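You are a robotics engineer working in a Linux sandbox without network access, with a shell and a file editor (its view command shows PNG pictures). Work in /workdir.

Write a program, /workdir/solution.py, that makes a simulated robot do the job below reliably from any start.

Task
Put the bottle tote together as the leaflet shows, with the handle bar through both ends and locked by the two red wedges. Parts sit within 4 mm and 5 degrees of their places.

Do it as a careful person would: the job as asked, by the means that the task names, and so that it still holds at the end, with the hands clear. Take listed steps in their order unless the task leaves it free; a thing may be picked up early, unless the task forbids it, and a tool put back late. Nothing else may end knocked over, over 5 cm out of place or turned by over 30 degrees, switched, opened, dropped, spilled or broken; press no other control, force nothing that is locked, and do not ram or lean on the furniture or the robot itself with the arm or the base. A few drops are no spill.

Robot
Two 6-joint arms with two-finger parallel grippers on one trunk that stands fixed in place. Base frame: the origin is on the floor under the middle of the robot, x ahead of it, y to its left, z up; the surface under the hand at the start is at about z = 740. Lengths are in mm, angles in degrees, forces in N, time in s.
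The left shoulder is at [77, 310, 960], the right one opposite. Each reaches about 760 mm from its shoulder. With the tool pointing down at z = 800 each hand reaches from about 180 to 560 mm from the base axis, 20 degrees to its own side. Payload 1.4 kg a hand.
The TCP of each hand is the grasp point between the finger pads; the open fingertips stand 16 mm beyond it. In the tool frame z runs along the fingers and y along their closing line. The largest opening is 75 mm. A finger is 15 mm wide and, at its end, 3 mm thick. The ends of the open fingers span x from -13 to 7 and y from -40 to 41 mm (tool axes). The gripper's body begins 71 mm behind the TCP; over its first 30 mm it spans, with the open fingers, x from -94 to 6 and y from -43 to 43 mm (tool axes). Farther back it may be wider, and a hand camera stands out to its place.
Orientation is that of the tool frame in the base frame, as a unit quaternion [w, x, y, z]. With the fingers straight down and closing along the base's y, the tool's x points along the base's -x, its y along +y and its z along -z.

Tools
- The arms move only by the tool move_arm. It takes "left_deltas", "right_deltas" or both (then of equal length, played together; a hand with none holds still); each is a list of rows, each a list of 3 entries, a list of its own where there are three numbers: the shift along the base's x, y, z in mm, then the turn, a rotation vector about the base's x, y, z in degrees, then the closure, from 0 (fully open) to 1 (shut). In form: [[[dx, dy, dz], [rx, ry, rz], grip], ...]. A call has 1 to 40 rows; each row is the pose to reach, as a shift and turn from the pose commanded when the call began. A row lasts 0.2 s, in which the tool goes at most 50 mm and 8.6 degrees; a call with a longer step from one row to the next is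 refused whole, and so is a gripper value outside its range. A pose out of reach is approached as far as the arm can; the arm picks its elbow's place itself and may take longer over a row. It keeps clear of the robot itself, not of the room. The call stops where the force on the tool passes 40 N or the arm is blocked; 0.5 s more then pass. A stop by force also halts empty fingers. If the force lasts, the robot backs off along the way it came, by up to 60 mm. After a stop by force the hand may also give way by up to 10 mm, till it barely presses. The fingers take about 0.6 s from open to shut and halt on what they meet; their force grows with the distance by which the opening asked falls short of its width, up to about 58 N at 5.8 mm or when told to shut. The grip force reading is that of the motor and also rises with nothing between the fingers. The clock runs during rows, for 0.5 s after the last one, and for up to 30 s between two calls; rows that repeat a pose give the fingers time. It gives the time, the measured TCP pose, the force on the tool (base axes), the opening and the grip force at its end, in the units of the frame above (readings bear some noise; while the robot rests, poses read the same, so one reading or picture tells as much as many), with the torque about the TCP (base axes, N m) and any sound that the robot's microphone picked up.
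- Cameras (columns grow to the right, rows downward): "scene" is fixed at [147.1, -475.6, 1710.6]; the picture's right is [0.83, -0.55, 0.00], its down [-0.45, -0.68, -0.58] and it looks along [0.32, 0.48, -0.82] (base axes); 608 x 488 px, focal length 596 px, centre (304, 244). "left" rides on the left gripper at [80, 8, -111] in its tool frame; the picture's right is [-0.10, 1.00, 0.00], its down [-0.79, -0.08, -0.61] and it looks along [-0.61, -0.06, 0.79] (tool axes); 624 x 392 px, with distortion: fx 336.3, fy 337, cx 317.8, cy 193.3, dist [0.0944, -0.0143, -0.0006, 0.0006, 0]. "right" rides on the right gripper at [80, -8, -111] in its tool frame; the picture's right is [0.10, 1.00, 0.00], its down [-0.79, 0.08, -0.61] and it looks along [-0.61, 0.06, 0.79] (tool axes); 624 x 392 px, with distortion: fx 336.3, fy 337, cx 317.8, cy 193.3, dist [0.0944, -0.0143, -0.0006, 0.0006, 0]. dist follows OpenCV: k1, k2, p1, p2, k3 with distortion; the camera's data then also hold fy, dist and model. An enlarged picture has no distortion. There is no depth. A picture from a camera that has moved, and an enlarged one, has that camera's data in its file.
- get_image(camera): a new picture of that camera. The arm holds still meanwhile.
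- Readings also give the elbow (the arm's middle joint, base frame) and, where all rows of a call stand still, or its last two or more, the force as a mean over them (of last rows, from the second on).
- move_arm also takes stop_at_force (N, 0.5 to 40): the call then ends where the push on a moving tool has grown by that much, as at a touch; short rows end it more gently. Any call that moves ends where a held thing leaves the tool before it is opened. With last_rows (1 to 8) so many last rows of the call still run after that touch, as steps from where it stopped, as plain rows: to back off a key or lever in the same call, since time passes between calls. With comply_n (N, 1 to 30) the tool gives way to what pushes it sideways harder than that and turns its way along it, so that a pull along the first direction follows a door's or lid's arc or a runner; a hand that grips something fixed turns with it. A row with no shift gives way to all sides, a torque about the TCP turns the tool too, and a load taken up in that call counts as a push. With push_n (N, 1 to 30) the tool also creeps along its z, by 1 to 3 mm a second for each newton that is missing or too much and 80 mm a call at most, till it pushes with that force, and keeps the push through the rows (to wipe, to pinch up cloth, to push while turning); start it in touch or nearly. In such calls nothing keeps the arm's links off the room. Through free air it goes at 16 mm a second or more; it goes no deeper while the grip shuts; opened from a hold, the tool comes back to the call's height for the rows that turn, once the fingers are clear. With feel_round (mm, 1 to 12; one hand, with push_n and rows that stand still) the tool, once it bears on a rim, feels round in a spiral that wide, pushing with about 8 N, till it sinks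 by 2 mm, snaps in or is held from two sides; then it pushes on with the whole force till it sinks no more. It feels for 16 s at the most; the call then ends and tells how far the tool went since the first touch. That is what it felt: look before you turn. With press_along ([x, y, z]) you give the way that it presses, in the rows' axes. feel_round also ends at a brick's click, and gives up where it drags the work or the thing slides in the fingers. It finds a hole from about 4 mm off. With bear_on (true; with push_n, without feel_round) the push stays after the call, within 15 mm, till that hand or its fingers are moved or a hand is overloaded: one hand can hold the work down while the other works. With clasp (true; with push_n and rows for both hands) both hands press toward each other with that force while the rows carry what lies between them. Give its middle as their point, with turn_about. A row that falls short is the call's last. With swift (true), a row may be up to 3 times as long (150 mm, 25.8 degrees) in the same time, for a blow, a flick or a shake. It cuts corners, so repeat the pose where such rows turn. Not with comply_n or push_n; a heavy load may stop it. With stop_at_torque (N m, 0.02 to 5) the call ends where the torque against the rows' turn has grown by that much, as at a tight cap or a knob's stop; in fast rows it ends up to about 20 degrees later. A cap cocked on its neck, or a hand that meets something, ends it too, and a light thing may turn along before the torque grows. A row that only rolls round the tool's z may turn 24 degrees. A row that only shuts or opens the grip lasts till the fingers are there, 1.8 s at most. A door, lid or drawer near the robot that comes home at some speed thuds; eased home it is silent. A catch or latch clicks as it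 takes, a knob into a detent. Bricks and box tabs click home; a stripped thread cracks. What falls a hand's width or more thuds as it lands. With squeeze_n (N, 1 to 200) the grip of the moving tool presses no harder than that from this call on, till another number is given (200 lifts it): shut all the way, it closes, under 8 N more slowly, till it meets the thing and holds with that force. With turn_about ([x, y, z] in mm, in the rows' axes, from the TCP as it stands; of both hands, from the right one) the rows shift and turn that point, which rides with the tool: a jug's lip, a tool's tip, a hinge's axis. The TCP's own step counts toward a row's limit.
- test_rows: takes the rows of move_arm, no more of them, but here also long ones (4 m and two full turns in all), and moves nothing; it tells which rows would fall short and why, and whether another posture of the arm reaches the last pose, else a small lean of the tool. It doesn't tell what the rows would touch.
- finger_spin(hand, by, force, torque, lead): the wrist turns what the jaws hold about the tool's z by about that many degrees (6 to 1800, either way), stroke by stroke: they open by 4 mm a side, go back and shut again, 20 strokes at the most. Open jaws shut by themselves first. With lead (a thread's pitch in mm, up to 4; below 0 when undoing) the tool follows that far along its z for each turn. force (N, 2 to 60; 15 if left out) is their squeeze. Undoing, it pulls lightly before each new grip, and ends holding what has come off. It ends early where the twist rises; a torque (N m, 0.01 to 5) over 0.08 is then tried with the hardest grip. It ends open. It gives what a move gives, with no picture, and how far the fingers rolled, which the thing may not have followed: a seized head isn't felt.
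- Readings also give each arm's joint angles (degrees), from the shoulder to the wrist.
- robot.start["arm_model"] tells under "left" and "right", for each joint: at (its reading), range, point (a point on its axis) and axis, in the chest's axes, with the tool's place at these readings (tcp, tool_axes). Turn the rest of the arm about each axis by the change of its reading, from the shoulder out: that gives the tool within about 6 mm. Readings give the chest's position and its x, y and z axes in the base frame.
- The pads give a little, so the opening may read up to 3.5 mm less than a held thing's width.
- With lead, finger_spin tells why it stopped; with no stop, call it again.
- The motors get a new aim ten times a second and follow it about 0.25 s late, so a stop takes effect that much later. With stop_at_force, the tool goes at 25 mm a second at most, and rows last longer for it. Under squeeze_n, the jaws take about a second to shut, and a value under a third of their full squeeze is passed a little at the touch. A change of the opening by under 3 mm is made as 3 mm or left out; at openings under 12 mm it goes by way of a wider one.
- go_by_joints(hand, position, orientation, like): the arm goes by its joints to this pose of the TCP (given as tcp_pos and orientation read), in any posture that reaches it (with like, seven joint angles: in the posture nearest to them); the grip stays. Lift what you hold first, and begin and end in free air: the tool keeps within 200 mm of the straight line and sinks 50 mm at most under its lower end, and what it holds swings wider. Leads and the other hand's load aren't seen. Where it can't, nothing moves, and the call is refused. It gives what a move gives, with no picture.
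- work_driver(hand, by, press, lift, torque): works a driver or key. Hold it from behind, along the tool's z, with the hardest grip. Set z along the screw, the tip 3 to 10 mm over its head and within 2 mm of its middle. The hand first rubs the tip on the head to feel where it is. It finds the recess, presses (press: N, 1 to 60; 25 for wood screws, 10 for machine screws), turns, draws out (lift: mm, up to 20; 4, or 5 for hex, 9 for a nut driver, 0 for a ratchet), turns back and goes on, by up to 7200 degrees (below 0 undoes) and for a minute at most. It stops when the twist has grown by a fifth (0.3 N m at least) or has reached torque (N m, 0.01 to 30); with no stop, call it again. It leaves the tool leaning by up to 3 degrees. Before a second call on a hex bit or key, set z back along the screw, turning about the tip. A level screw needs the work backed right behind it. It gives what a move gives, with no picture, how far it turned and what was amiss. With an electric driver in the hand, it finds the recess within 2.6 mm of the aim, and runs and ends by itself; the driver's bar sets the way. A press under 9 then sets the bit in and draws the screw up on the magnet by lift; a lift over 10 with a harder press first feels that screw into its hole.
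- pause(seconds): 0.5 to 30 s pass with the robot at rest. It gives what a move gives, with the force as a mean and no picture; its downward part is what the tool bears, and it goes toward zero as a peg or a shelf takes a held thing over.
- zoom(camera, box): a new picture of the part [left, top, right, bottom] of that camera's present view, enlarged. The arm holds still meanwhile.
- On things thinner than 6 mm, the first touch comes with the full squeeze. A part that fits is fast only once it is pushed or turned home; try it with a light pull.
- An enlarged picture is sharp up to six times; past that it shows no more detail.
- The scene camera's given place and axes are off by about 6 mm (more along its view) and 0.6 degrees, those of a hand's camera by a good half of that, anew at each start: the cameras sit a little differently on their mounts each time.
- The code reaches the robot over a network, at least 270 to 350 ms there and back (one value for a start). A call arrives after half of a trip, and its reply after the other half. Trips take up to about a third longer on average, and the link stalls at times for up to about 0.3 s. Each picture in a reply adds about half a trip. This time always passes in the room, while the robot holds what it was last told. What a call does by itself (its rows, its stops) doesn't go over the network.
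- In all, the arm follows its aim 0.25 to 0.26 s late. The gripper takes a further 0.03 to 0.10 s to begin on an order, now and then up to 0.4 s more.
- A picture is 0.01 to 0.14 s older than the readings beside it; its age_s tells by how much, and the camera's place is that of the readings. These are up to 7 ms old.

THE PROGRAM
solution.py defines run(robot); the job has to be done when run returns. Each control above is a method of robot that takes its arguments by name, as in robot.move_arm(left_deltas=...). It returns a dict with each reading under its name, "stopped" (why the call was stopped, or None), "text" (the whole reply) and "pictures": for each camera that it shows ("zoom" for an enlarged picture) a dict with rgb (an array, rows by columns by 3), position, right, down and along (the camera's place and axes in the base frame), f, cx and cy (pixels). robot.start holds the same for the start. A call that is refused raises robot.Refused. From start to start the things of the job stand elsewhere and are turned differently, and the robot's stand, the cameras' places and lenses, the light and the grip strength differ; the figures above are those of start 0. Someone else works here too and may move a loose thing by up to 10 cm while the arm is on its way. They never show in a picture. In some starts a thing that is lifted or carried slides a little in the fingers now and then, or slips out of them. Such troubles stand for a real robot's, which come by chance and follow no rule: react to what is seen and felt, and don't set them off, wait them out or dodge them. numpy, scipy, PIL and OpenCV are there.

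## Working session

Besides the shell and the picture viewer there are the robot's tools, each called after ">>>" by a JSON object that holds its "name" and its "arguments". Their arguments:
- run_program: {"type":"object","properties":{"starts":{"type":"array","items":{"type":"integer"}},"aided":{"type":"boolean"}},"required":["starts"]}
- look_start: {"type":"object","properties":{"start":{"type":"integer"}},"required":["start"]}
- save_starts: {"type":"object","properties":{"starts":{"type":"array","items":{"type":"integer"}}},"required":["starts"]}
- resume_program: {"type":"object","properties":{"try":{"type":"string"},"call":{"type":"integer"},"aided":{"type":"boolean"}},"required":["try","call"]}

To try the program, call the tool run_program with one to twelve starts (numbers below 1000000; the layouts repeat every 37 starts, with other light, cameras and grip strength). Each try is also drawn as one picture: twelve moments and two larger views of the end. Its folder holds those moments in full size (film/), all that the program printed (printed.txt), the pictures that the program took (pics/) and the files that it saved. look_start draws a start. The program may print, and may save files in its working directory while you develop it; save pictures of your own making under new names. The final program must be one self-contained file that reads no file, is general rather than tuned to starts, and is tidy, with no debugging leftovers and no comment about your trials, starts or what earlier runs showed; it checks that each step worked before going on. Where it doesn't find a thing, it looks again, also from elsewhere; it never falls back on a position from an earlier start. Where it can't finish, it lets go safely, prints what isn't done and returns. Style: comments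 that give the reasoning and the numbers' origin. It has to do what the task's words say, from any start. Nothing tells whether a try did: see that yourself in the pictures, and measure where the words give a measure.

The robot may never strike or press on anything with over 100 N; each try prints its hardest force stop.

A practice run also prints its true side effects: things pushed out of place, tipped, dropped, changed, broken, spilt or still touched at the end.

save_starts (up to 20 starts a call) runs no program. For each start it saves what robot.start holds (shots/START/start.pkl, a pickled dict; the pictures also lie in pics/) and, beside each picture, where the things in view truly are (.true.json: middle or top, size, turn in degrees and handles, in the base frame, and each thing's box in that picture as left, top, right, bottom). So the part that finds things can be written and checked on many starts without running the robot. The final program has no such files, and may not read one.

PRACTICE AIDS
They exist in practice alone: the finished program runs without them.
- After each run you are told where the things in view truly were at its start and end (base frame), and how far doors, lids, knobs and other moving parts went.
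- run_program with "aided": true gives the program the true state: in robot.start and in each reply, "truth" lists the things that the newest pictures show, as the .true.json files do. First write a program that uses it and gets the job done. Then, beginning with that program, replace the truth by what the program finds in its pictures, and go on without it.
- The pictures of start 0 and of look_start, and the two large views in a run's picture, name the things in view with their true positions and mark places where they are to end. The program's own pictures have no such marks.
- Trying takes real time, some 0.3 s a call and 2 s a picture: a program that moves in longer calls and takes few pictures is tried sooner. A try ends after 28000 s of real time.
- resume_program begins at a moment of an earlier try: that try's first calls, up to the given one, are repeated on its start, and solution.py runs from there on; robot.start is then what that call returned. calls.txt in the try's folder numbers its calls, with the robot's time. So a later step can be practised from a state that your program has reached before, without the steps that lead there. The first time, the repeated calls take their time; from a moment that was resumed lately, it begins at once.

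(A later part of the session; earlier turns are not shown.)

```bash
cd /workdir && ls -la src dev runs | head -80 && wc -l src/*.py && cat dev/build.sh
```

```text
dev:
total 343784
drwxr-xr-x 2 agent agent      4096 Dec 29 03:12 .
drwxr-xr-x 9 agent agent      4096 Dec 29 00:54 ..
-rwxr-xr-x 1 agent agent       130 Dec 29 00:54 build.sh
-rw-r--r-- 1 agent agent  85488276 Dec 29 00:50 calib0.pkl
-rw-r--r-- 1 agent agent      3310 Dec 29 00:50 calib0.py
-rw-r--r-- 1 agent agent      1094 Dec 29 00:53 calib1.pkl
-rw-r--r-- 1 agent agent      1965 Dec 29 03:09 camdata.py
-rw-r--r-- 1 agent agent      2735 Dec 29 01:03 dims.py
-rw-r--r-- 1 agent agent       906 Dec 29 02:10 draw.py
-rw-r--r-- 1 agent agent      1869 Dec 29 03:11 errfit.py
-rw-r--r-- 1 agent agent      2573 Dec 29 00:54 exp1.py
-rw-r--r-- 1 agent agent      2760 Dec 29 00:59 exp2.py
-rw-r--r-- 1 agent agent      1918 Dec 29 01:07 exp3.py
-rw-r--r-- 1 agent agent      1875 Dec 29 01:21 exp4.py
-rw-r--r-- 1 agent agent      1855 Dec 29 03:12 exp5.py
-rw-r--r-- 1 agent agent      2756 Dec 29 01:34 fake.py
-rw-r--r-- 1 agent agent 266335599 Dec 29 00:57 hand1.pkl
-rw-r--r-- 1 agent agent      1532 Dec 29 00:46 kin.py
-rw-r--r-- 1 agent agent      2835 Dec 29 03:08 lagfit.py
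-rw-r--r-- 1 agent agent      1470 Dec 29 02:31 lags.py
-rw-r--r-- 1 agent agent       372 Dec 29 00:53 lib.py
-rw-r--r-- 1 agent agent      8611 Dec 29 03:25 log.py
-rw-r--r-- 1 agent agent       718 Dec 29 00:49 mont.py
-rw-r--r-- 1 agent agent      1509 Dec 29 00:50 rectify.py
-rw-r--r-- 1 agent agent      1291 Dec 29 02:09 replay.py
-rwxr-xr-x 1 agent agent       188 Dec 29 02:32 resume.sh
-rwxr-xr-x 1 agent agent       300 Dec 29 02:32 show.sh
-rw-r--r-- 1 agent agent       131 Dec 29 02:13 survey_only.py
-rw-r--r-- 1 agent agent      1498 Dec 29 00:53 t1.py
-rw-r--r-- 1 agent agent       911 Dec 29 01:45 t10.py
-rw-r--r-- 1 agent agent      1196 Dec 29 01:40 t11.py
-rw-r--r-- 1 agent agent      2080 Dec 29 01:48 t12.py
-rw-r--r-- 1 agent agent       400 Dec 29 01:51 t13.py
-rw-r--r-- 1 agent agent       518 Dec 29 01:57 t14.py
-rw-r--r-- 1 agent agent       870 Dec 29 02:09 t15.py
-rw-r--r-- 1 agent agent      1023 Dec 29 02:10 t16.py
-rw-r--r-- 1 agent agent       616 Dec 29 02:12 t17.py
-rw-r--r-- 1 agent agent      1573 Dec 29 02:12 t18.py
-rw-r--r-- 1 agent agent       544 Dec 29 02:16 t19.py
-rw-r--r-- 1 agent agent      1404 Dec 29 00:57 t2.py
-rw-r--r-- 1 agent agent       389 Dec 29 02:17 t20.py
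-rw-r--r-- 1 agent agent      1640 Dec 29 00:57 t3.py
-rw-r--r-- 1 agent agent      2053 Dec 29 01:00 t4.py
-rw-r--r-- 1 agent agent       331 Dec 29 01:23 t5.py
-rw-r--r-- 1 agent agent      1159 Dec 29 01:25 t6.py
-rw-r--r-- 1 agent agent      1319 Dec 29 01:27 t7.py
-rw-r--r-- 1 agent agent      2032 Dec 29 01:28 t8.py
-rw-r--r-- 1 agent agent       358 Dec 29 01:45 t9.py
-rw-r--r-- 1 agent agent       426 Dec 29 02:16 views.py

runs:
total 140
drwxr-xr-x 35 agent agent 4096 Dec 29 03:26 .
drwxr-xr-x  9 agent agent 4096 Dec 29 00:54 ..
drwxr-xr-x  4 agent agent 4096 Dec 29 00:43 002_start0
drwxr-xr-x  4 agent agent 4096 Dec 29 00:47 003_start0
drwxr-xr-x  4 agent agent 4096 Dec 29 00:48 004_start0
drwxr-xr-x  4 agent agent 4096 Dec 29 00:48 004_start1
drwxr-xr-x  4 agent agent 4096 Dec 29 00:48 004_start17
drwxr-xr-x  4 agent agent 4096 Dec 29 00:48 004_start3
drwxr-xr-x  4 agent agent 4096 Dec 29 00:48 004_start5
drwxr-xr-x  4 agent agent 4096 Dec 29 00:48 004_start7
drwxr-xr-x  4 agent agent 4096 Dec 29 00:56 005_start0
drwxr-xr-x  4 agent agent 4096 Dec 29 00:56 005_start16
drwxr-xr-x  4 agent agent 4096 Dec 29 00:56 005_start5
drwxr-xr-x  4 agent agent 4096 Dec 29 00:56 005_start7
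drwxr-xr-x  4 agent agent 4096 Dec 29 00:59 006_start1
drwxr-xr-x  4 agent agent 4096 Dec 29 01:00 007_start1
drwxr-xr-x  4 agent agent 4096 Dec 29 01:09 008_start0
drwxr-xr-x  4 agent agent 4096 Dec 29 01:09 008_start5
drwxr-xr-x  4 agent agent 4096 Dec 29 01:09 008_start7
drwxr-xr-x  4 agent agent 4096 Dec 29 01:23 009_start0
drwxr-xr-x  4 agent agent 4096 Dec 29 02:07 010_start0
drwxr-xr-x  4 agent agent 4096 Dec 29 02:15 011_start1
drwxr-xr-x  4 agent agent 4096 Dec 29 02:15 011_start11
drwxr-xr-x  4 agent agent 4096 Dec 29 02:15 011_start15
drwxr-xr-x  4 agent agent 4096 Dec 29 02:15 011_start18
drwxr-xr-x  4 agent agent 4096 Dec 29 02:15 011_start2
   238 src/10_geom.py
    55 src/15_kit.py
   309 src/20_vision.py
   112 src/25_search.py
    74 src/30_kin.py
   176 src/40_arm.py
   115 src/45_jobs.py
   355 src/50_plan.py
   284 src/60_eyes.py
   313 src/70_work.py
  2031 total
#!/bin/bash
# usage: build.sh extra files...
cd /workdir; cat src/[0-8]*.py "$@" > solution.py; python3 -m py_compile solution.py
```

```bash
cd /workdir && cat src/70_work.py
```

```text
# ---------------------------------------------------------------------------
# The work.
# ---------------------------------------------------------------------------

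class Assembly(Bench):
    def __init__(self, robot):
        super().__init__(robot)
        self.grasps = {}

    # -- planning -------------------------------------------------------------

    def ways_to_take(self, part):
        """Straight up and, where the arm is too short for that, with the part rolled over by the closing fingers."""
        without = self.obstacles(part)
        obstacles, corners = (self.obstacles(), without), part.solid.corners
        actions = []
        for roll in (0, 7, -7, 14, -14, 21, -21, 28, -28, 35, -35):
            T = moved(part.T, np.r_[0, 0, 0, roll * part.T[:3, 0]], part.centre)
            T = shifted(T, Z * (apply(part.T, corners)[:, 2].min() - apply(T, corners)[:, 2].min()))
            if roll and (part.solid not in (RAIL, BAR) or without.gap([(part.solid, shifted(T, 2 * Z))], 1) < -1):
                continue
            lift = next((lift for lift in (25, 35, 50, 70, 100) if without.gap([(part.solid, shifted(T, lift * Z))], 12) >= 12), 130)
            path = [shifted(T, Z * lift * share) for share in (0, 0.5, 1)]
            actions.append(Action(part, path, obstacles, (22, 11), abs(roll) / 7))
        return actions

    def ways_to_put(self, job, part):
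        without, actions = self.obstacles(part), []
        for way in [way for way in job.ways if way.holds(part)] or job.ways:
            with_part = Obstacles(without.placed + [(job.solid, way.at(way.stop))])
            path = [way.at(left) for left in way.stations(way.stop, way.start, 25)]
            actions.append(Action(part, path, (with_part, without), (16, 9), way.cost, way))
        return actions

    def plan(self, job, parts, holder=None):
        """The next grip towards the job's end: (grip,) to take a part up or put it in, or two and their meeting."""
        if job.solid not in self.grasps:
            self.grasps[job.solid] = Grasps.of(job.solid)
        grasps, best = self.grasps[job.solid], (np.inf, None)
        for part in parts:
            to_put = self.ways_to_put(job, part)
            putting = [Options(arm, grasps, to_put) for arm in self.arms]
            if holder:
                held = Grasps(inv(part.local)[None], np.array([holder.opening + 1]), np.zeros(1))
                grip = Options(holder, held, to_put, strict=False).grip(0)
                best, taking = (grip.cost, (grip,)), []
                firsts = [Grip(holder, grip.grasp, grip.width)]
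            else:
                in_joint = any(way.holds(part) for way in job.ways)
                to_take = [Action(part, [part.T], (self.obstacles(), self.obstacles(part)), (22, 11), 0)] if in_joint else self.ways_to_take(part)
                taking = [Options(arm, grasps, to_take) for arm in self.arms]
                for pair in zip(taking, putting):
                    cost, grip = one_hand_plan(*pair, best[0])
                    best = (cost, (grip,)) if grip else best
            # Below this cost no relay could be cheaper; and a part in its joints is only pushed home.
            if best[0] > HANDOVER_COST + (4 if holder else 8) and not any(way.holds(part) for way in job.ways):
                if not holder:
                    firsts = [grip for options in taking for grip in options.shortlist(36)]
                lasts = [grip for options in putting for grip in options.shortlist(12)]
                plain = RANDOM.permutation(np.flatnonzero(grasps.costs < 0.3))[:16]
                spares = [Grip(arm, grasps.poses[k], grasps.widths[k], 1) for arm in self.arms for k in plain]
                cost, relay = relay_plan(job.solid, firsts, lasts, spares, self.obstacles(part), best[0])
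                best = (cost, relay if holder else relay[:1]) if relay else best
        if np.isinf(best[0]):
            raise Trouble(f"there is no grasp that gets the {job.name} to its place")
        return best[1]

    # -- taking ---------------------------------------------------------------

    def in_fingers(self, arm, scale=1):
        return doubt_about(arm.T, IN_FINGERS * scale ** 2, arm.load.centre)

    def close_in(self, grip, part, hand, arms, spread):
        """Grasp the part; hand is the tool's pose in its frame.  The open hand stands back from there."""
        arm, believed = grip.arm, part.T
        around = ball(apply(part.T, hand[:3, 3]), 110)
        if not self.shown(part, self.look(arms, around, {part: spread})):
            part.T = believed
            if not self.shown(part, self.look(arms, around, {part: 9 * spread})):
                part.lost = part.parent is None
                raise Trouble(f"the {part.name} isn't where it was")
        if np.abs(misplacement(part, believed)).max() > 12:
            raise Trouble(f"the {part.name} has moved")
        hand = part.T @ hand
        for by in (grip.back - 8, 12, 0, 0):
            off = np.linalg.norm(step_between(arm.T, backed(hand, by))[:3])
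            if off > 1.2:
                arm.slide([backed(hand, by)], pace=8, rest=1)
                arm.allow_for_lag()
        arm.move(opening=0, rest=3)
        if not max(grip.width - 4.5, THINNEST) < arm.opening < grip.width + 2.5:
            opening = arm.opening
            self.withdraw(grip)
            raise Trouble(f"the fingers shut to {opening:.0f} mm on a width of {grip.width:.0f} mm")
        part.T = arm.T @ inv(grip.grasp)
        arm.hold(part)

    def withdraw(self, grip, right_by=np.zeros(3)):
        """Take the strain off the arm, open the fingers and draw them back.

        right_by: the way that the barely open fingertips go first, to stand a leaning part upright."""
        arm = grip.arm
        if arm.load:
            arm.let_go()
        arm.lag = np.zeros(6)
        arm.move([arm.angles], rest=1)
        if np.linalg.norm(right_by) > 3:
            arm.move(opening=grip.width + 7, rest=2)
            # Swinging about the wrist takes no more reach.
            wrist = arm.links(arm.angles)[3][:3, 3]
            lever = arm.T[:3, 3] - wrist
            arm.slide([moved(arm.T, np.r_[0, 0, 0, np.degrees(np.cross(lever, right_by) / (lever @ lever))], wrist)], pace=3, rest=2)
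        arm.move(opening=grip.opening, rest=2)
        clear = next((by for by in np.arange(grip.back, 0, -8) if leeway(arm.angles_for(backed(arm.T, by))) > 0), 0)
        arm.slide([backed(arm.T, clear)], pace=8, rest=1)

    def take_up(self, grip):
        arm, action, part = grip.arm, grip.action, grip.action.part
        self.park(self.other(arm))
        hand = action.path[0] @ grip.grasp
        self.travel(arm, arm.angles_for(backed(hand, grip.back)), grip.opening)
        self.close_in(grip, part, inv(part.T) @ hand, [arm], LYING)
        arm.slide([shifted(arm.T, action.path[-1][:3, 3] - action.path[0][:3, 3])], rest=1)

    def hand_over(self, giver, taker, meeting):
        part, giver, taker = giver.arm.load, giver.in_the_air(), taker.in_the_air()
        self.park(taker.arm)
        self.travel(giver.arm, giver.arm.angles_for(meeting @ giver.grasp))
        self.travel(taker.arm, taker.arm.angles_for(backed(part.T @ taker.grasp)), taker.opening)
        self.close_in(taker, part, taker.grasp, self.arms, self.in_fingers(giver.arm))
        self.withdraw(giver)
        self.park(giver.arm)

    # -- putting in -----------------------------------------------------------

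    def mate(self, solid, point):
        return min((body for body in [self.floor] + self.seated if body.solid is solid),
                   key=lambda body: np.linalg.norm(body.centre - point))

    def drift(self, job):
        """The shift and yaw that take the job's seat to where its mates really are."""
        middle, rows, offsets = job.seats[0][:3, 3], [0.1 * np.eye(3)], [np.zeros(3)]
        for solid, point, axes in job.joints:
            mate = self.mate(solid, point)
            seats = next((other.seats for other in self.jobs if other.part is mate), [np.eye(4)])
            seat = max(seats, key=lambda seat: seat[:3, 0] @ mate.T[:3, 0])
            offset = apply(mate.T @ inv(seat), point) - point
            rows.append([[*axis[:2], np.radians(np.cross(point - middle, axis)[2])] for axis in axes])
            offsets.append(np.dot(axes, offset))
        x, y, yaw = np.linalg.lstsq(np.vstack(rows), np.concatenate(offsets), rcond=None)[0]
        return moved(np.eye(4), np.array([x, y, 0, 0, 0, yaw]), middle)

    def put_in(self, job, grip):
        arm, way, part = grip.arm, grip.action.way, grip.arm.load
        if not way.holds(part):
            self.park(self.other(arm))
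            self.travel(arm, arm.angles_for(way.at(way.start) @ grip.grasp))
        insertion = Insertion(self, job, arm, way)
        try:
            insertion.run()
        except Trouble:
            if arm.load:
                insertion.advance(way.start)
            raise
        seat, across = self.drift(job) @ way.seat, arm.T[:3, 1]
        pinched = apply(inv(part.local), 10 * Z)
        self.withdraw(grip, across * (across @ (apply(seat, pinched) - apply(part.T, pinched))))
        fit = self.look(insertion.arms, insertion.around(0), {part: doubt((1.5, 1.5, 1 + way.stop), 2)})
        part.lost = not (self.shown(part, fit) and self.sits(part, job))
        # The parts before it may have been disturbed.
        for other in self.jobs:
            if other.part and not self.sits(other.part, other):
                other.part.lost = True

    def sits(self, part, job):
        """Within 3 mm and 3.5 degrees, which leaves some of the 4 and 5 allowed for what the pictures may be off."""
        steps = [step_between(part.T, self.floor.T @ seat, part.centre) for seat in job.seats]
        return any(np.linalg.norm(step[:3]) < 3 and np.linalg.norm(step[3:]) < 3.5 for step in steps)

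    def take_stock(self):
        """Find what is lost and tick off what is in its place; the first job that isn't done, if any."""
        for part in self.parts:
            if part.lost:
                self.find(part)
        for job in self.jobs:
            job.part = next((part for part in self.parts if part.solid is job.solid and part.parent is None and self.sits(part, job)), None)
        holder = next((arm for arm in self.arms if arm.load), None)
        return next((job for job in self.jobs if not job.part and (not holder or holder.load.solid is job.solid)), None), holder

    def step(self, job, holder):
        """Take up, pass on or put in a part for the job."""
        if holder:
            plan = self.plan(job, [holder.load], holder)
            return self.put_in(job, *plan) if len(plan) == 1 else self.hand_over(*plan)
        loose = [part for part in self.parts if part.solid is job.solid and part not in self.seated]
        in_joint = [part for part in loose if any(way.holds(part) for way in job.ways)]
        self.take_up(*self.plan(job, in_joint or loose))

    def assemble(self):
        self.survey()
        tries = Counter()
        while True:
            job, holder = self.take_stock()
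            if not job:
                return
            tries[job] += 1
            if tries[job] > 14:  # a job takes two to four steps
                raise Trouble(f"the {job.name} couldn't be put in")
            try:
                self.step(job, holder)
            except Trouble as trouble:
                print(trouble)


class Insertion:
    """Takes a held part along its way, looking after every step.

    Each small move ends about 0.5 mm off by chance, and the joints allow 0.75 mm.  So the part is lined up
    just before each gate and tried; where it doesn't pass, it is lifted and tried again.  It is never dragged,
    as the parts that it meets stand loose.  The arm is so soft that a miss presses with 1 or 2 N only."""

    def __init__(self, assembly, job, arm, way):
        self.assembly, self.job, self.arm, self.way, self.part = assembly, job, arm, way, arm.load
        self.mates = list({assembly.mate(solid, point) for solid, point, _ in job.joints} - {assembly.floor})
        self.arms, self.misses = [arm], 0

    def around(self, left):
        """Points that take in the joints and as much of the part as is near them."""
        joints = np.array([point for _, point, _ in self.job.joints], float)
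        corners = apply(self.way.at(left), self.part.solid.corners)
        middle = joints.mean(0)
        return np.vstack([ball(point, 45) for point in joints] + [middle + np.clip(corners - middle, -110, 110)])

    def goal(self, left):
        return self.assembly.drift(self.job) @ self.way.at(left)

    @property
    def left(self):
        """The distance that the part's most backward corner still has to go."""
        about = -misplacement(self.part, self.goal(0)).mean(0) @ self.way.heading
        return about - (misplacement(self.part, self.goal(about)) @ self.way.heading).min()

    @property
    def astray(self):
        """How far to the side of its way the part's leading end is."""
        heading, off = self.way.heading, misplacement(self.part, self.goal(self.left))
        ahead = apply(self.part.T, self.part.solid.corners) @ heading
        return np.abs((off - np.outer(off @ heading, heading))[ahead > ahead.max() - 22]).max()

    def measure(self, scale=0.4):
        assembly, believed = self.assembly, self.part.local
        for scale in (scale, 3):
            self.part.local = believed
            fit = assembly.look(self.arms, self.around(self.left), {self.part: assembly.in_fingers(self.arm, scale)})
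            if assembly.shown(self.part, fit):
                return
        self.part.local = believed
        raise Trouble(f"the {self.job.name} can't be made out in the hand")

    def advance(self, *stops, aside=np.zeros(3)):
        """Go along the way till these distances are left, one after another."""
        stations = [self.left]
        for stop in stops:
            stations += self.way.stations(stations[-1], stop, 5 if abs(stations[-1] - stop) > 15 else 2)[1:]
        self.arm.slide([shifted(self.goal(left), aside) @ inv(self.part.local) for left in stations[1:]], rest=1)

    def attempt(self, back, to, enough):
        """Try up to three times, by the readings alone, to get from one distance to another; else end at the first."""
        for _ in range(3):
            if self.astray > 1.5 or self.left < back - 1.5:
                self.advance(back)
            # After a few misses the pictures are suspect, and the aim is scattered more and more.
            aside = np.cross(self.way.heading, RANDOM.normal(size=3)) * min(0.12 * self.misses, 1.2)
            self.advance(back - 1, to, aside=aside)
            if self.left < enough:
                self.misses = 0
                return
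            self.misses += 1
        self.advance(back)

    def run(self):
        way, arm, assembly = self.way, self.arm, self.assembly
        ahead = [arm.angles_for(backed(way.at(left) @ inv(self.part.local), by))
                 for left, by in ((way.start, 0), ((way.start + way.gates[0]) / 2, 0), (way.gates[-1] + 3, 0), (way.stop, 0), (way.stop, BACK))]
        unsure = {self.part: assembly.in_fingers(arm, 0.6), **{mate: IN_JOINT for mate in self.mates}}
        self.arms += assembly.post_watcher(arm, [row for row in ahead if leeway(row) > -5], self.around(way.gates[-1]), unsure)
        self.measure(1.5)
        for _ in range(30):
            left = self.left
            gate = next((gate for gate in way.gates if gate < left + 2.5), None)
            if gate is not None and left > gate + 10:
                self.advance(max(gate + 5, left - 50))
                arm.allow_for_lag()
            elif gate is not None:
                self.attempt(gate + 3, gate - 6, gate - 2.5)
            elif not way.bottoms:
                self.advance(0)
            else:
                self.attempt(left + min(self.misses, 1), way.stop - 3 - self.misses / 4, way.stop + 1.5)
            self.measure()
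            if gate is None and (self.left < way.stop + 1.5 if way.bottoms else abs(self.left) < 0.8):
                return
        raise Trouble(f"the {self.job.name} doesn't go in")


def run(robot):
    assembly = Assembly(robot)
    try:
        assembly.assemble()
    except Trouble as trouble:
        print(trouble)
    for arm in assembly.arms:
        assembly.park(arm)
```

```bash
cd /workdir && cat src/0*.py 2>/dev/null; cat src/10_geom.py src/15_kit.py
```

```text
import copy
from collections import Counter
from contextlib import contextmanager
from functools import cached_property

import cv2
import numpy as np
from numpy.linalg import inv
from scipy.linalg import block_diag
from scipy.sparse.csgraph import dijkstra
from scipy.spatial import ConvexHull
from scipy.spatial.transform import Rotation

# ---------------------------------------------------------------------------
# Poses and solids.  Lengths in mm, angles in degrees, poses as 4 x 4 matrices.
# ---------------------------------------------------------------------------

X, Y, Z = np.eye(3)
RANDOM = np.random.default_rng(0)


def unit(v):
    return v / np.maximum(np.linalg.norm(v, axis=-1, keepdims=True), 1e-12)


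def pose(at=(0, 0, 0), turn=(0, 0, 0)):
    """A pose from a position and a rotation vector or matrix."""
    T = np.eye(4)
    turn = np.asarray(turn, float)
    T[:3, :3] = turn if turn.ndim == 2 else Rotation.from_rotvec(turn, degrees=True).as_matrix()
    T[:3, 3] = at
    return T


def apply(T, points):
    return np.asarray(points, float) @ T[:3, :3].T + T[:3, 3]


def turn_of(T):
    return Rotation.from_matrix(T[:3, :3]).as_rotvec(degrees=True)


def moved(T, step, pivot=None):
    """T shifted by step[:3] and turned by step[3:] about pivot (its own origin by default)."""
    pivot = T[:3, 3] if pivot is None else np.asarray(pivot, float)
    return pose(pivot + step[:3], step[3:]) @ pose(-pivot) @ T


def shifted(T, by):
    return pose(by) @ T


def step_between(A, B, pivot=None):
    """The step for which moved(A, step, pivot) is B."""
    pivot = A[:3, 3] if pivot is None else np.asarray(pivot, float)
    D = B @ inv(A)
    return np.r_[apply(D, pivot) - pivot, turn_of(D)]


def between(A, B, count):
    """count evenly spaced poses on the straight way from A to B, B being the last."""
    step = step_between(A, B)
    return [moved(A, step * (k + 1) / count) for k in range(count)]


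def box(xs, ys, zs):
    return np.array([(x, y, z) for x in xs for y in ys for z in zs], float)


def slab(outline, thickness):
    """A convex outline in the x-z plane, made into a plate."""
    return np.array([(x, y, z) for x, z in outline for y in (-thickness / 2, thickness / 2)], float)


def both(*pieces, flip=(-1, 1, 1)):
    """The pieces and their mirror images."""
    return list(pieces) + [piece * flip for piece in pieces]


class Solid:
    """A union of convex pieces, each given by its corners, all of one material."""

    def __init__(self, pieces, material, outlined=True):
        self.pieces, self.material = pieces, material
        self.corners = np.vstack(pieces)
        self.centre = (self.corners.min(0) + self.corners.max(0)) / 2
        self.size = np.ptp(self.corners, axis=0)
        self.radius = np.linalg.norm(self.corners - self.centre, axis=1).max()
        faces = [np.unique(ConvexHull(piece).equations.round(6), axis=0) for piece in pieces]
        # Distances are reckoned from planes; those of a box around each piece keep them fair beyond sharp edges.
        boxes = [np.c_[np.r_[np.eye(3), -np.eye(3)], np.r_[-piece.max(0), piece.min(0)]].round(6) for piece in pieces]
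        planes = [np.unique(np.vstack(pair) + 0.0, axis=0) for pair in zip(faces, boxes)]
        most = max(map(len, planes))
        self.planes = np.array([np.vstack([p] + [p[:1]] * (most - len(p))) for p in planes])
        lines = [line for piece, f in zip(pieces, faces) for line in self._hull_edges(piece, f)]
        self.skin = np.unique(np.vstack([np.linspace(a, b, 2 + int(np.linalg.norm(b - a) / 9))
                                         for a, b in lines]).round(1), axis=0)
        filling = self.centre + self.size * (RANDOM.random((3000, 3)) - 0.5)
        self.filling = filling[self.distance(filling) < -0.5]
        self.weight = self.size.prod() * len(self.filling) / len(filling) * 6e-6  # N, as wood of 0.6 g/cm3
        edges = [run for line in lines for run in self._creases(*line)] if outlined else []
        self.edges = np.unique(np.reshape(edges, (-1, 2, 3)).round(2), axis=0)

    @staticmethod
    def _hull_edges(piece, faces):
        on = np.abs(piece @ faces[:, :3].T + faces[:, 3]) < 0.01
        piece, on = piece[on.sum(1) >= 3], on[on.sum(1) >= 3]
        return [sorted((piece[i], piece[j]), key=tuple) for i in range(len(piece)) for j in range(i)
                if (on[i] & on[j]).sum() >= 2 and np.abs(piece[i] - piece[j]).max() > 0.01]

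    def _creases(self, a, b):
        """The stretches of a piece's edge that are edges of the whole solid, not seams in a face."""
        along = unit(b - a)
        u = unit(np.cross(along, (0.3, 0.5, 0.8)))
        angles = np.arange(24)[:, None] * np.pi / 12
        ring = 0.1 * (np.cos(angles) * u + np.sin(angles) * np.cross(along, u))
        stops = np.linspace(a, b, 2 + min(int(np.linalg.norm(b - a) * 2), 230))
        inside = self.distance(((stops[1:] + stops[:-1]) / 2)[:, None] + ring) < 1e-4
        sharp = ~np.isin(inside.sum(1), (12, 24))
        bounds = np.flatnonzero(np.diff(np.r_[0, sharp, 0])).reshape(-1, 2)
        return [stops[run] for run in bounds if np.linalg.norm(np.diff(stops[run], axis=0)) > 2]

    def distance(self, points):
        """How far points lie outside (at the least); negative inside."""
        heights = self.planes[..., :3] @ points.reshape(-1, 3).T + self.planes[..., 3:]
        return heights.max(1).min(0).reshape(points.shape[:-1])

    def hit(self, origin, rays):
        """For each ray, the multiple of it at which it enters the solid, and the normal there."""
        normals = self.planes[..., :3]
        slope = (rays @ normals.reshape(-1, 3).T).reshape(len(rays), *normals.shape[:2]) + 1e-12
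        reach = -(normals @ origin + self.planes[..., 3]) / slope
        entries = np.where(slope < 0, reach, -np.inf)
        enter, leave = entries.max(2), np.where(slope > 0, reach, np.inf).min(2)
        enter[(enter >= leave) | (enter <= 0)] = np.inf
        each, piece = np.arange(len(rays)), enter.argmin(1)
        return enter[each, piece], normals[piece, entries[each, piece].argmax(1)]


class Frame:
    """A pose in the world that may ride on another frame, as a held part rides on a hand."""

    def __init__(self, T=np.eye(4), parent=None, pivot=(0, 0, 0)):
        self.parent, self.local, self.pivot = parent, T, np.asarray(pivot, float)

    @property
    def T(self):
        return self.local if self.parent is None else self.parent.T @ self.local

    @T.setter
    def T(self, T):
        self.local = T if self.parent is None else inv(self.parent.T) @ T

    @property
    def centre(self):
        return apply(self.T, self.pivot)

    def ride_on(self, parent):
        T = self.T
        self.parent = parent
        self.T = T

    def rides_on(self, other):
        return self is other or (self.parent is not None and self.parent.rides_on(other))


class Body(Frame):
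    """A solid somewhere in the world."""

    def __init__(self, name, solid, T=np.eye(4), parent=None):
        super().__init__(T, parent, solid.centre)
        self.name, self.solid = name, solid
        self.lost = False  # whether its pose is in doubt, so that it has to be looked for


def cast(origin, rays, bodies):
    """What each ray meets first: depth, index of the body (-1: none) and normal."""
    depth, which, normal = np.full(len(rays), np.inf), np.full(len(rays), -1), np.zeros((len(rays), 3))
    directions = unit(rays)
    for index, body in enumerate(bodies):
        T = body.T
        to_body = apply(T, body.solid.centre) - origin
        near = np.flatnonzero(to_body @ to_body - (directions @ to_body) ** 2 < body.solid.radius ** 2)
        if len(near):
            reach, facing = body.solid.hit((origin - T[:3, 3]) @ T[:3, :3], rays[near] @ T[:3, :3])
            first = reach < depth[near]
            near = near[first]
            depth[near], which[near], normal[near] = reach[first], index, facing[first] @ T[:3, :3].T
    return depth, which, normal


class Obstacles:
    """Solids at fixed poses, laid out for quick tests of how far other solids stay from them."""

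    def __init__(self, placed):
        self.placed = placed
        most = max(solid.planes.shape[1] for solid, _ in placed)
        self.planes = np.concatenate([np.pad(solid.planes, ((0, 0), (0, most - solid.planes.shape[1]), (0, 0)), "edge")
                                      @ inv(T) for solid, T in placed])
        pieces = [apply(T, piece) for solid, T in placed for piece in solid.pieces]
        self.low, self.high = np.array([p.min(0) for p in pieces]), np.array([p.max(0) for p in pieces])
        self.skin = np.vstack([apply(T, solid.skin) for solid, T in placed]).T.copy()

    def gap(self, placed, enough):
        """The least distance of the placed solids from these, counted no farther than enough."""
        least = enough
        for solid, T in placed:
            corners = apply(T, solid.corners)
            low, high = corners.min(0) - least, corners.max(0) + least
            planes = self.planes[((self.low < high) & (self.high > low)).all(1)]
            if len(planes):
                planes = planes @ T
                least = min(least, (planes[..., :3] @ solid.skin.T + planes[..., 3:]).max(1).min())
                near = self.skin[:, ((self.skin > low[:, None]) & (self.skin < high[:, None])).all(0)]
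                if near.size:
                    least = min(least, solid.distance((near.T - T[:3, 3]) @ T[:3, :3]).min())
            if least < -3:
                break
        return least

    CELL, CORNER, CELLS = 3, np.array([-330, -600, -18]), np.array([250, 400, 100])  # a grid over the table

    @cached_property
    def _grid(self):
        grid = np.zeros(self.CELLS, bool)
        for planes, low, high in zip(self.planes, self.low, self.high):
            low, high = (np.clip(np.ceil((end - self.CORNER) / self.CELL), 0, self.CELLS).astype(int) for end in (low, high))
            cells = tuple(map(slice, low, high))
            x, y, z = (start + self.CELL * index for start, index in zip(self.CORNER, np.ogrid[cells]))
            grid[cells] |= np.all([a * x + b * y + c * z + d < 0 for a, b, c, d in planes], axis=0)
        return grid

    def contain(self, points):
        """A rough test for a great many points at once."""
        cells = np.clip(np.round((points - self.CORNER) / self.CELL), 0, self.CELLS - 1).astype(int)
        return self._grid[cells[..., 0], cells[..., 1], cells[..., 2]]


# ---------------------------------------------------------------------------
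# The kit, measured in enlarged pictures.  A part's x runs along it, its y
# through its thickness, and its origin is the middle of its lower edge.  The
# world's origin is on the board under the middle of the tote's floor, with
# axes like the robot's.  Every joint has 1.5 mm of play.
# ---------------------------------------------------------------------------

END = Solid([box((-55, 55), (-6, 6), (0, 8)), box((-85, 85), (-6, 6), (8, 68)),
             box((-62.25, 62.25), (-6, 6), (68, 88)), slab([(-50, 88), (50, 88), (28, 150), (-28, 150)], 12),
             slab([(-28, 174), (28, 174), (28, 179), (20, 187), (-20, 187), (-28, 179)], 12)]
            + both(box((73.75, 85), (-6, 6), (68, 88)), box((11, 28), (-6, 6), (150, 174))), "cherry")
LONG = Solid([box((-87, 87), (-4, 4), (0, 41))] + both(box((4.75, 87), (-4, 4), (41, 76))), "pine")
SHORT = Solid([box((-61.5, 61.5), (-4, 4), (34, 68))] + both(box((4.75, 61.5), (-4, 4), (0, 34))), "pine")
RAIL = Solid([box((-115, 115), (-5, 5), (20, 40)), box((-87.25, 87.25), (-5, 5), (0, 20))]
             + both(box((100.75, 115), (-5, 5), (0, 20))), "walnut")
BAR = Solid([box((-100, 100), (-10, 10), (0, 22))]
            + both(np.vstack([box((113.5, 125), (-10, 10), (0, 22)), box((128,), (-7, 7), (3, 19))]),
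                   *both(box((100, 113.5), (4.25, 10), (0, 22)), flip=(1, -1, 1))), "pine")
WEDGE = Solid([slab([(-11, 30), (11, 30), (11, 60), (7, 64), (-7, 64), (-11, 60)], 12),
               box((-3.5, 3.5), (-6, 6), (0, 30))], "red")

FLOOR = Solid([box((-85, 85), (-115, 115), (0, 10))]
              + both(box((-55.75, 55.75), (100.75, 115), (10, 18)), flip=(1, -1, 1))
              + both(box((55.75, 85), (-115, 115), (10, 18)), box((4.75, 55.75), (-87.25, 87.25), (10, 18))), "cherry")
BOARD = Solid([box((-105, 195), (-420, 420), (-15, 0))], "board")
TABLE = Solid([box((-330, 430), (-600, 600), (-45, -15))], "table", outlined=False)
# The leaflet's stand and the scrap pan behind the board, drawn large enough to hold them wherever they stand.
PROPS = Solid([np.vstack([box((220, 400), (-135, 355), (-15,)), box((355, 400), (-135, 355), (265,))]),
               box((210, 320), (-345, -195), (-15, 16))], None, outlined=False)

ALONG_Y = (0, 0, -90)
STORED = {"far end": (END, pose((-15, 255, 0))), "near end": (END, pose((-15, 320, 0))),
          "long divider": (LONG, pose((30, -280, 0), ALONG_Y)), "short divider": (SHORT, pose((-25, 190, 0))),
          "rail 1": (RAIL, pose((-80, -280, 0), ALONG_Y)), "rail 2": (RAIL, pose((-25, -280, 0), ALONG_Y)),
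          "bar": (BAR, pose((165, -280, 12), ALONG_Y)),
          "wedge 1": (WEDGE, pose((-70, 385, 3))), "wedge 2": (WEDGE, pose((0, 385, 3)))}


def holder(name):
    """The two strips between which a plate stands."""
    solid, T = STORED[name]
    inner = solid.size[1] / 2 + 1
    return [apply(T, strip) for strip in both(box((-45, 45), (inner, inner + 10), (0, 18)), flip=(1, -1, 1))]


HOLDERS = Solid([strip for name in list(STORED)[:6] for strip in holder(name)]
                + both(box((86, 101), (-60, 60), (0, 12))) + both(box((-50, 50), (116, 131), (0, 12)), flip=(1, -1, 1))
                + [box((143, 187), (y - 6, y + 6), (0, 12)) for y in (-210, -350)]
                + [box((-95, 25), (367, 403), (0, 33))], "oak")



THINNEST = 3.5  # the dividers are 8 mm thick and the opening may read 3.5 mm less: below this the hand is empty
```

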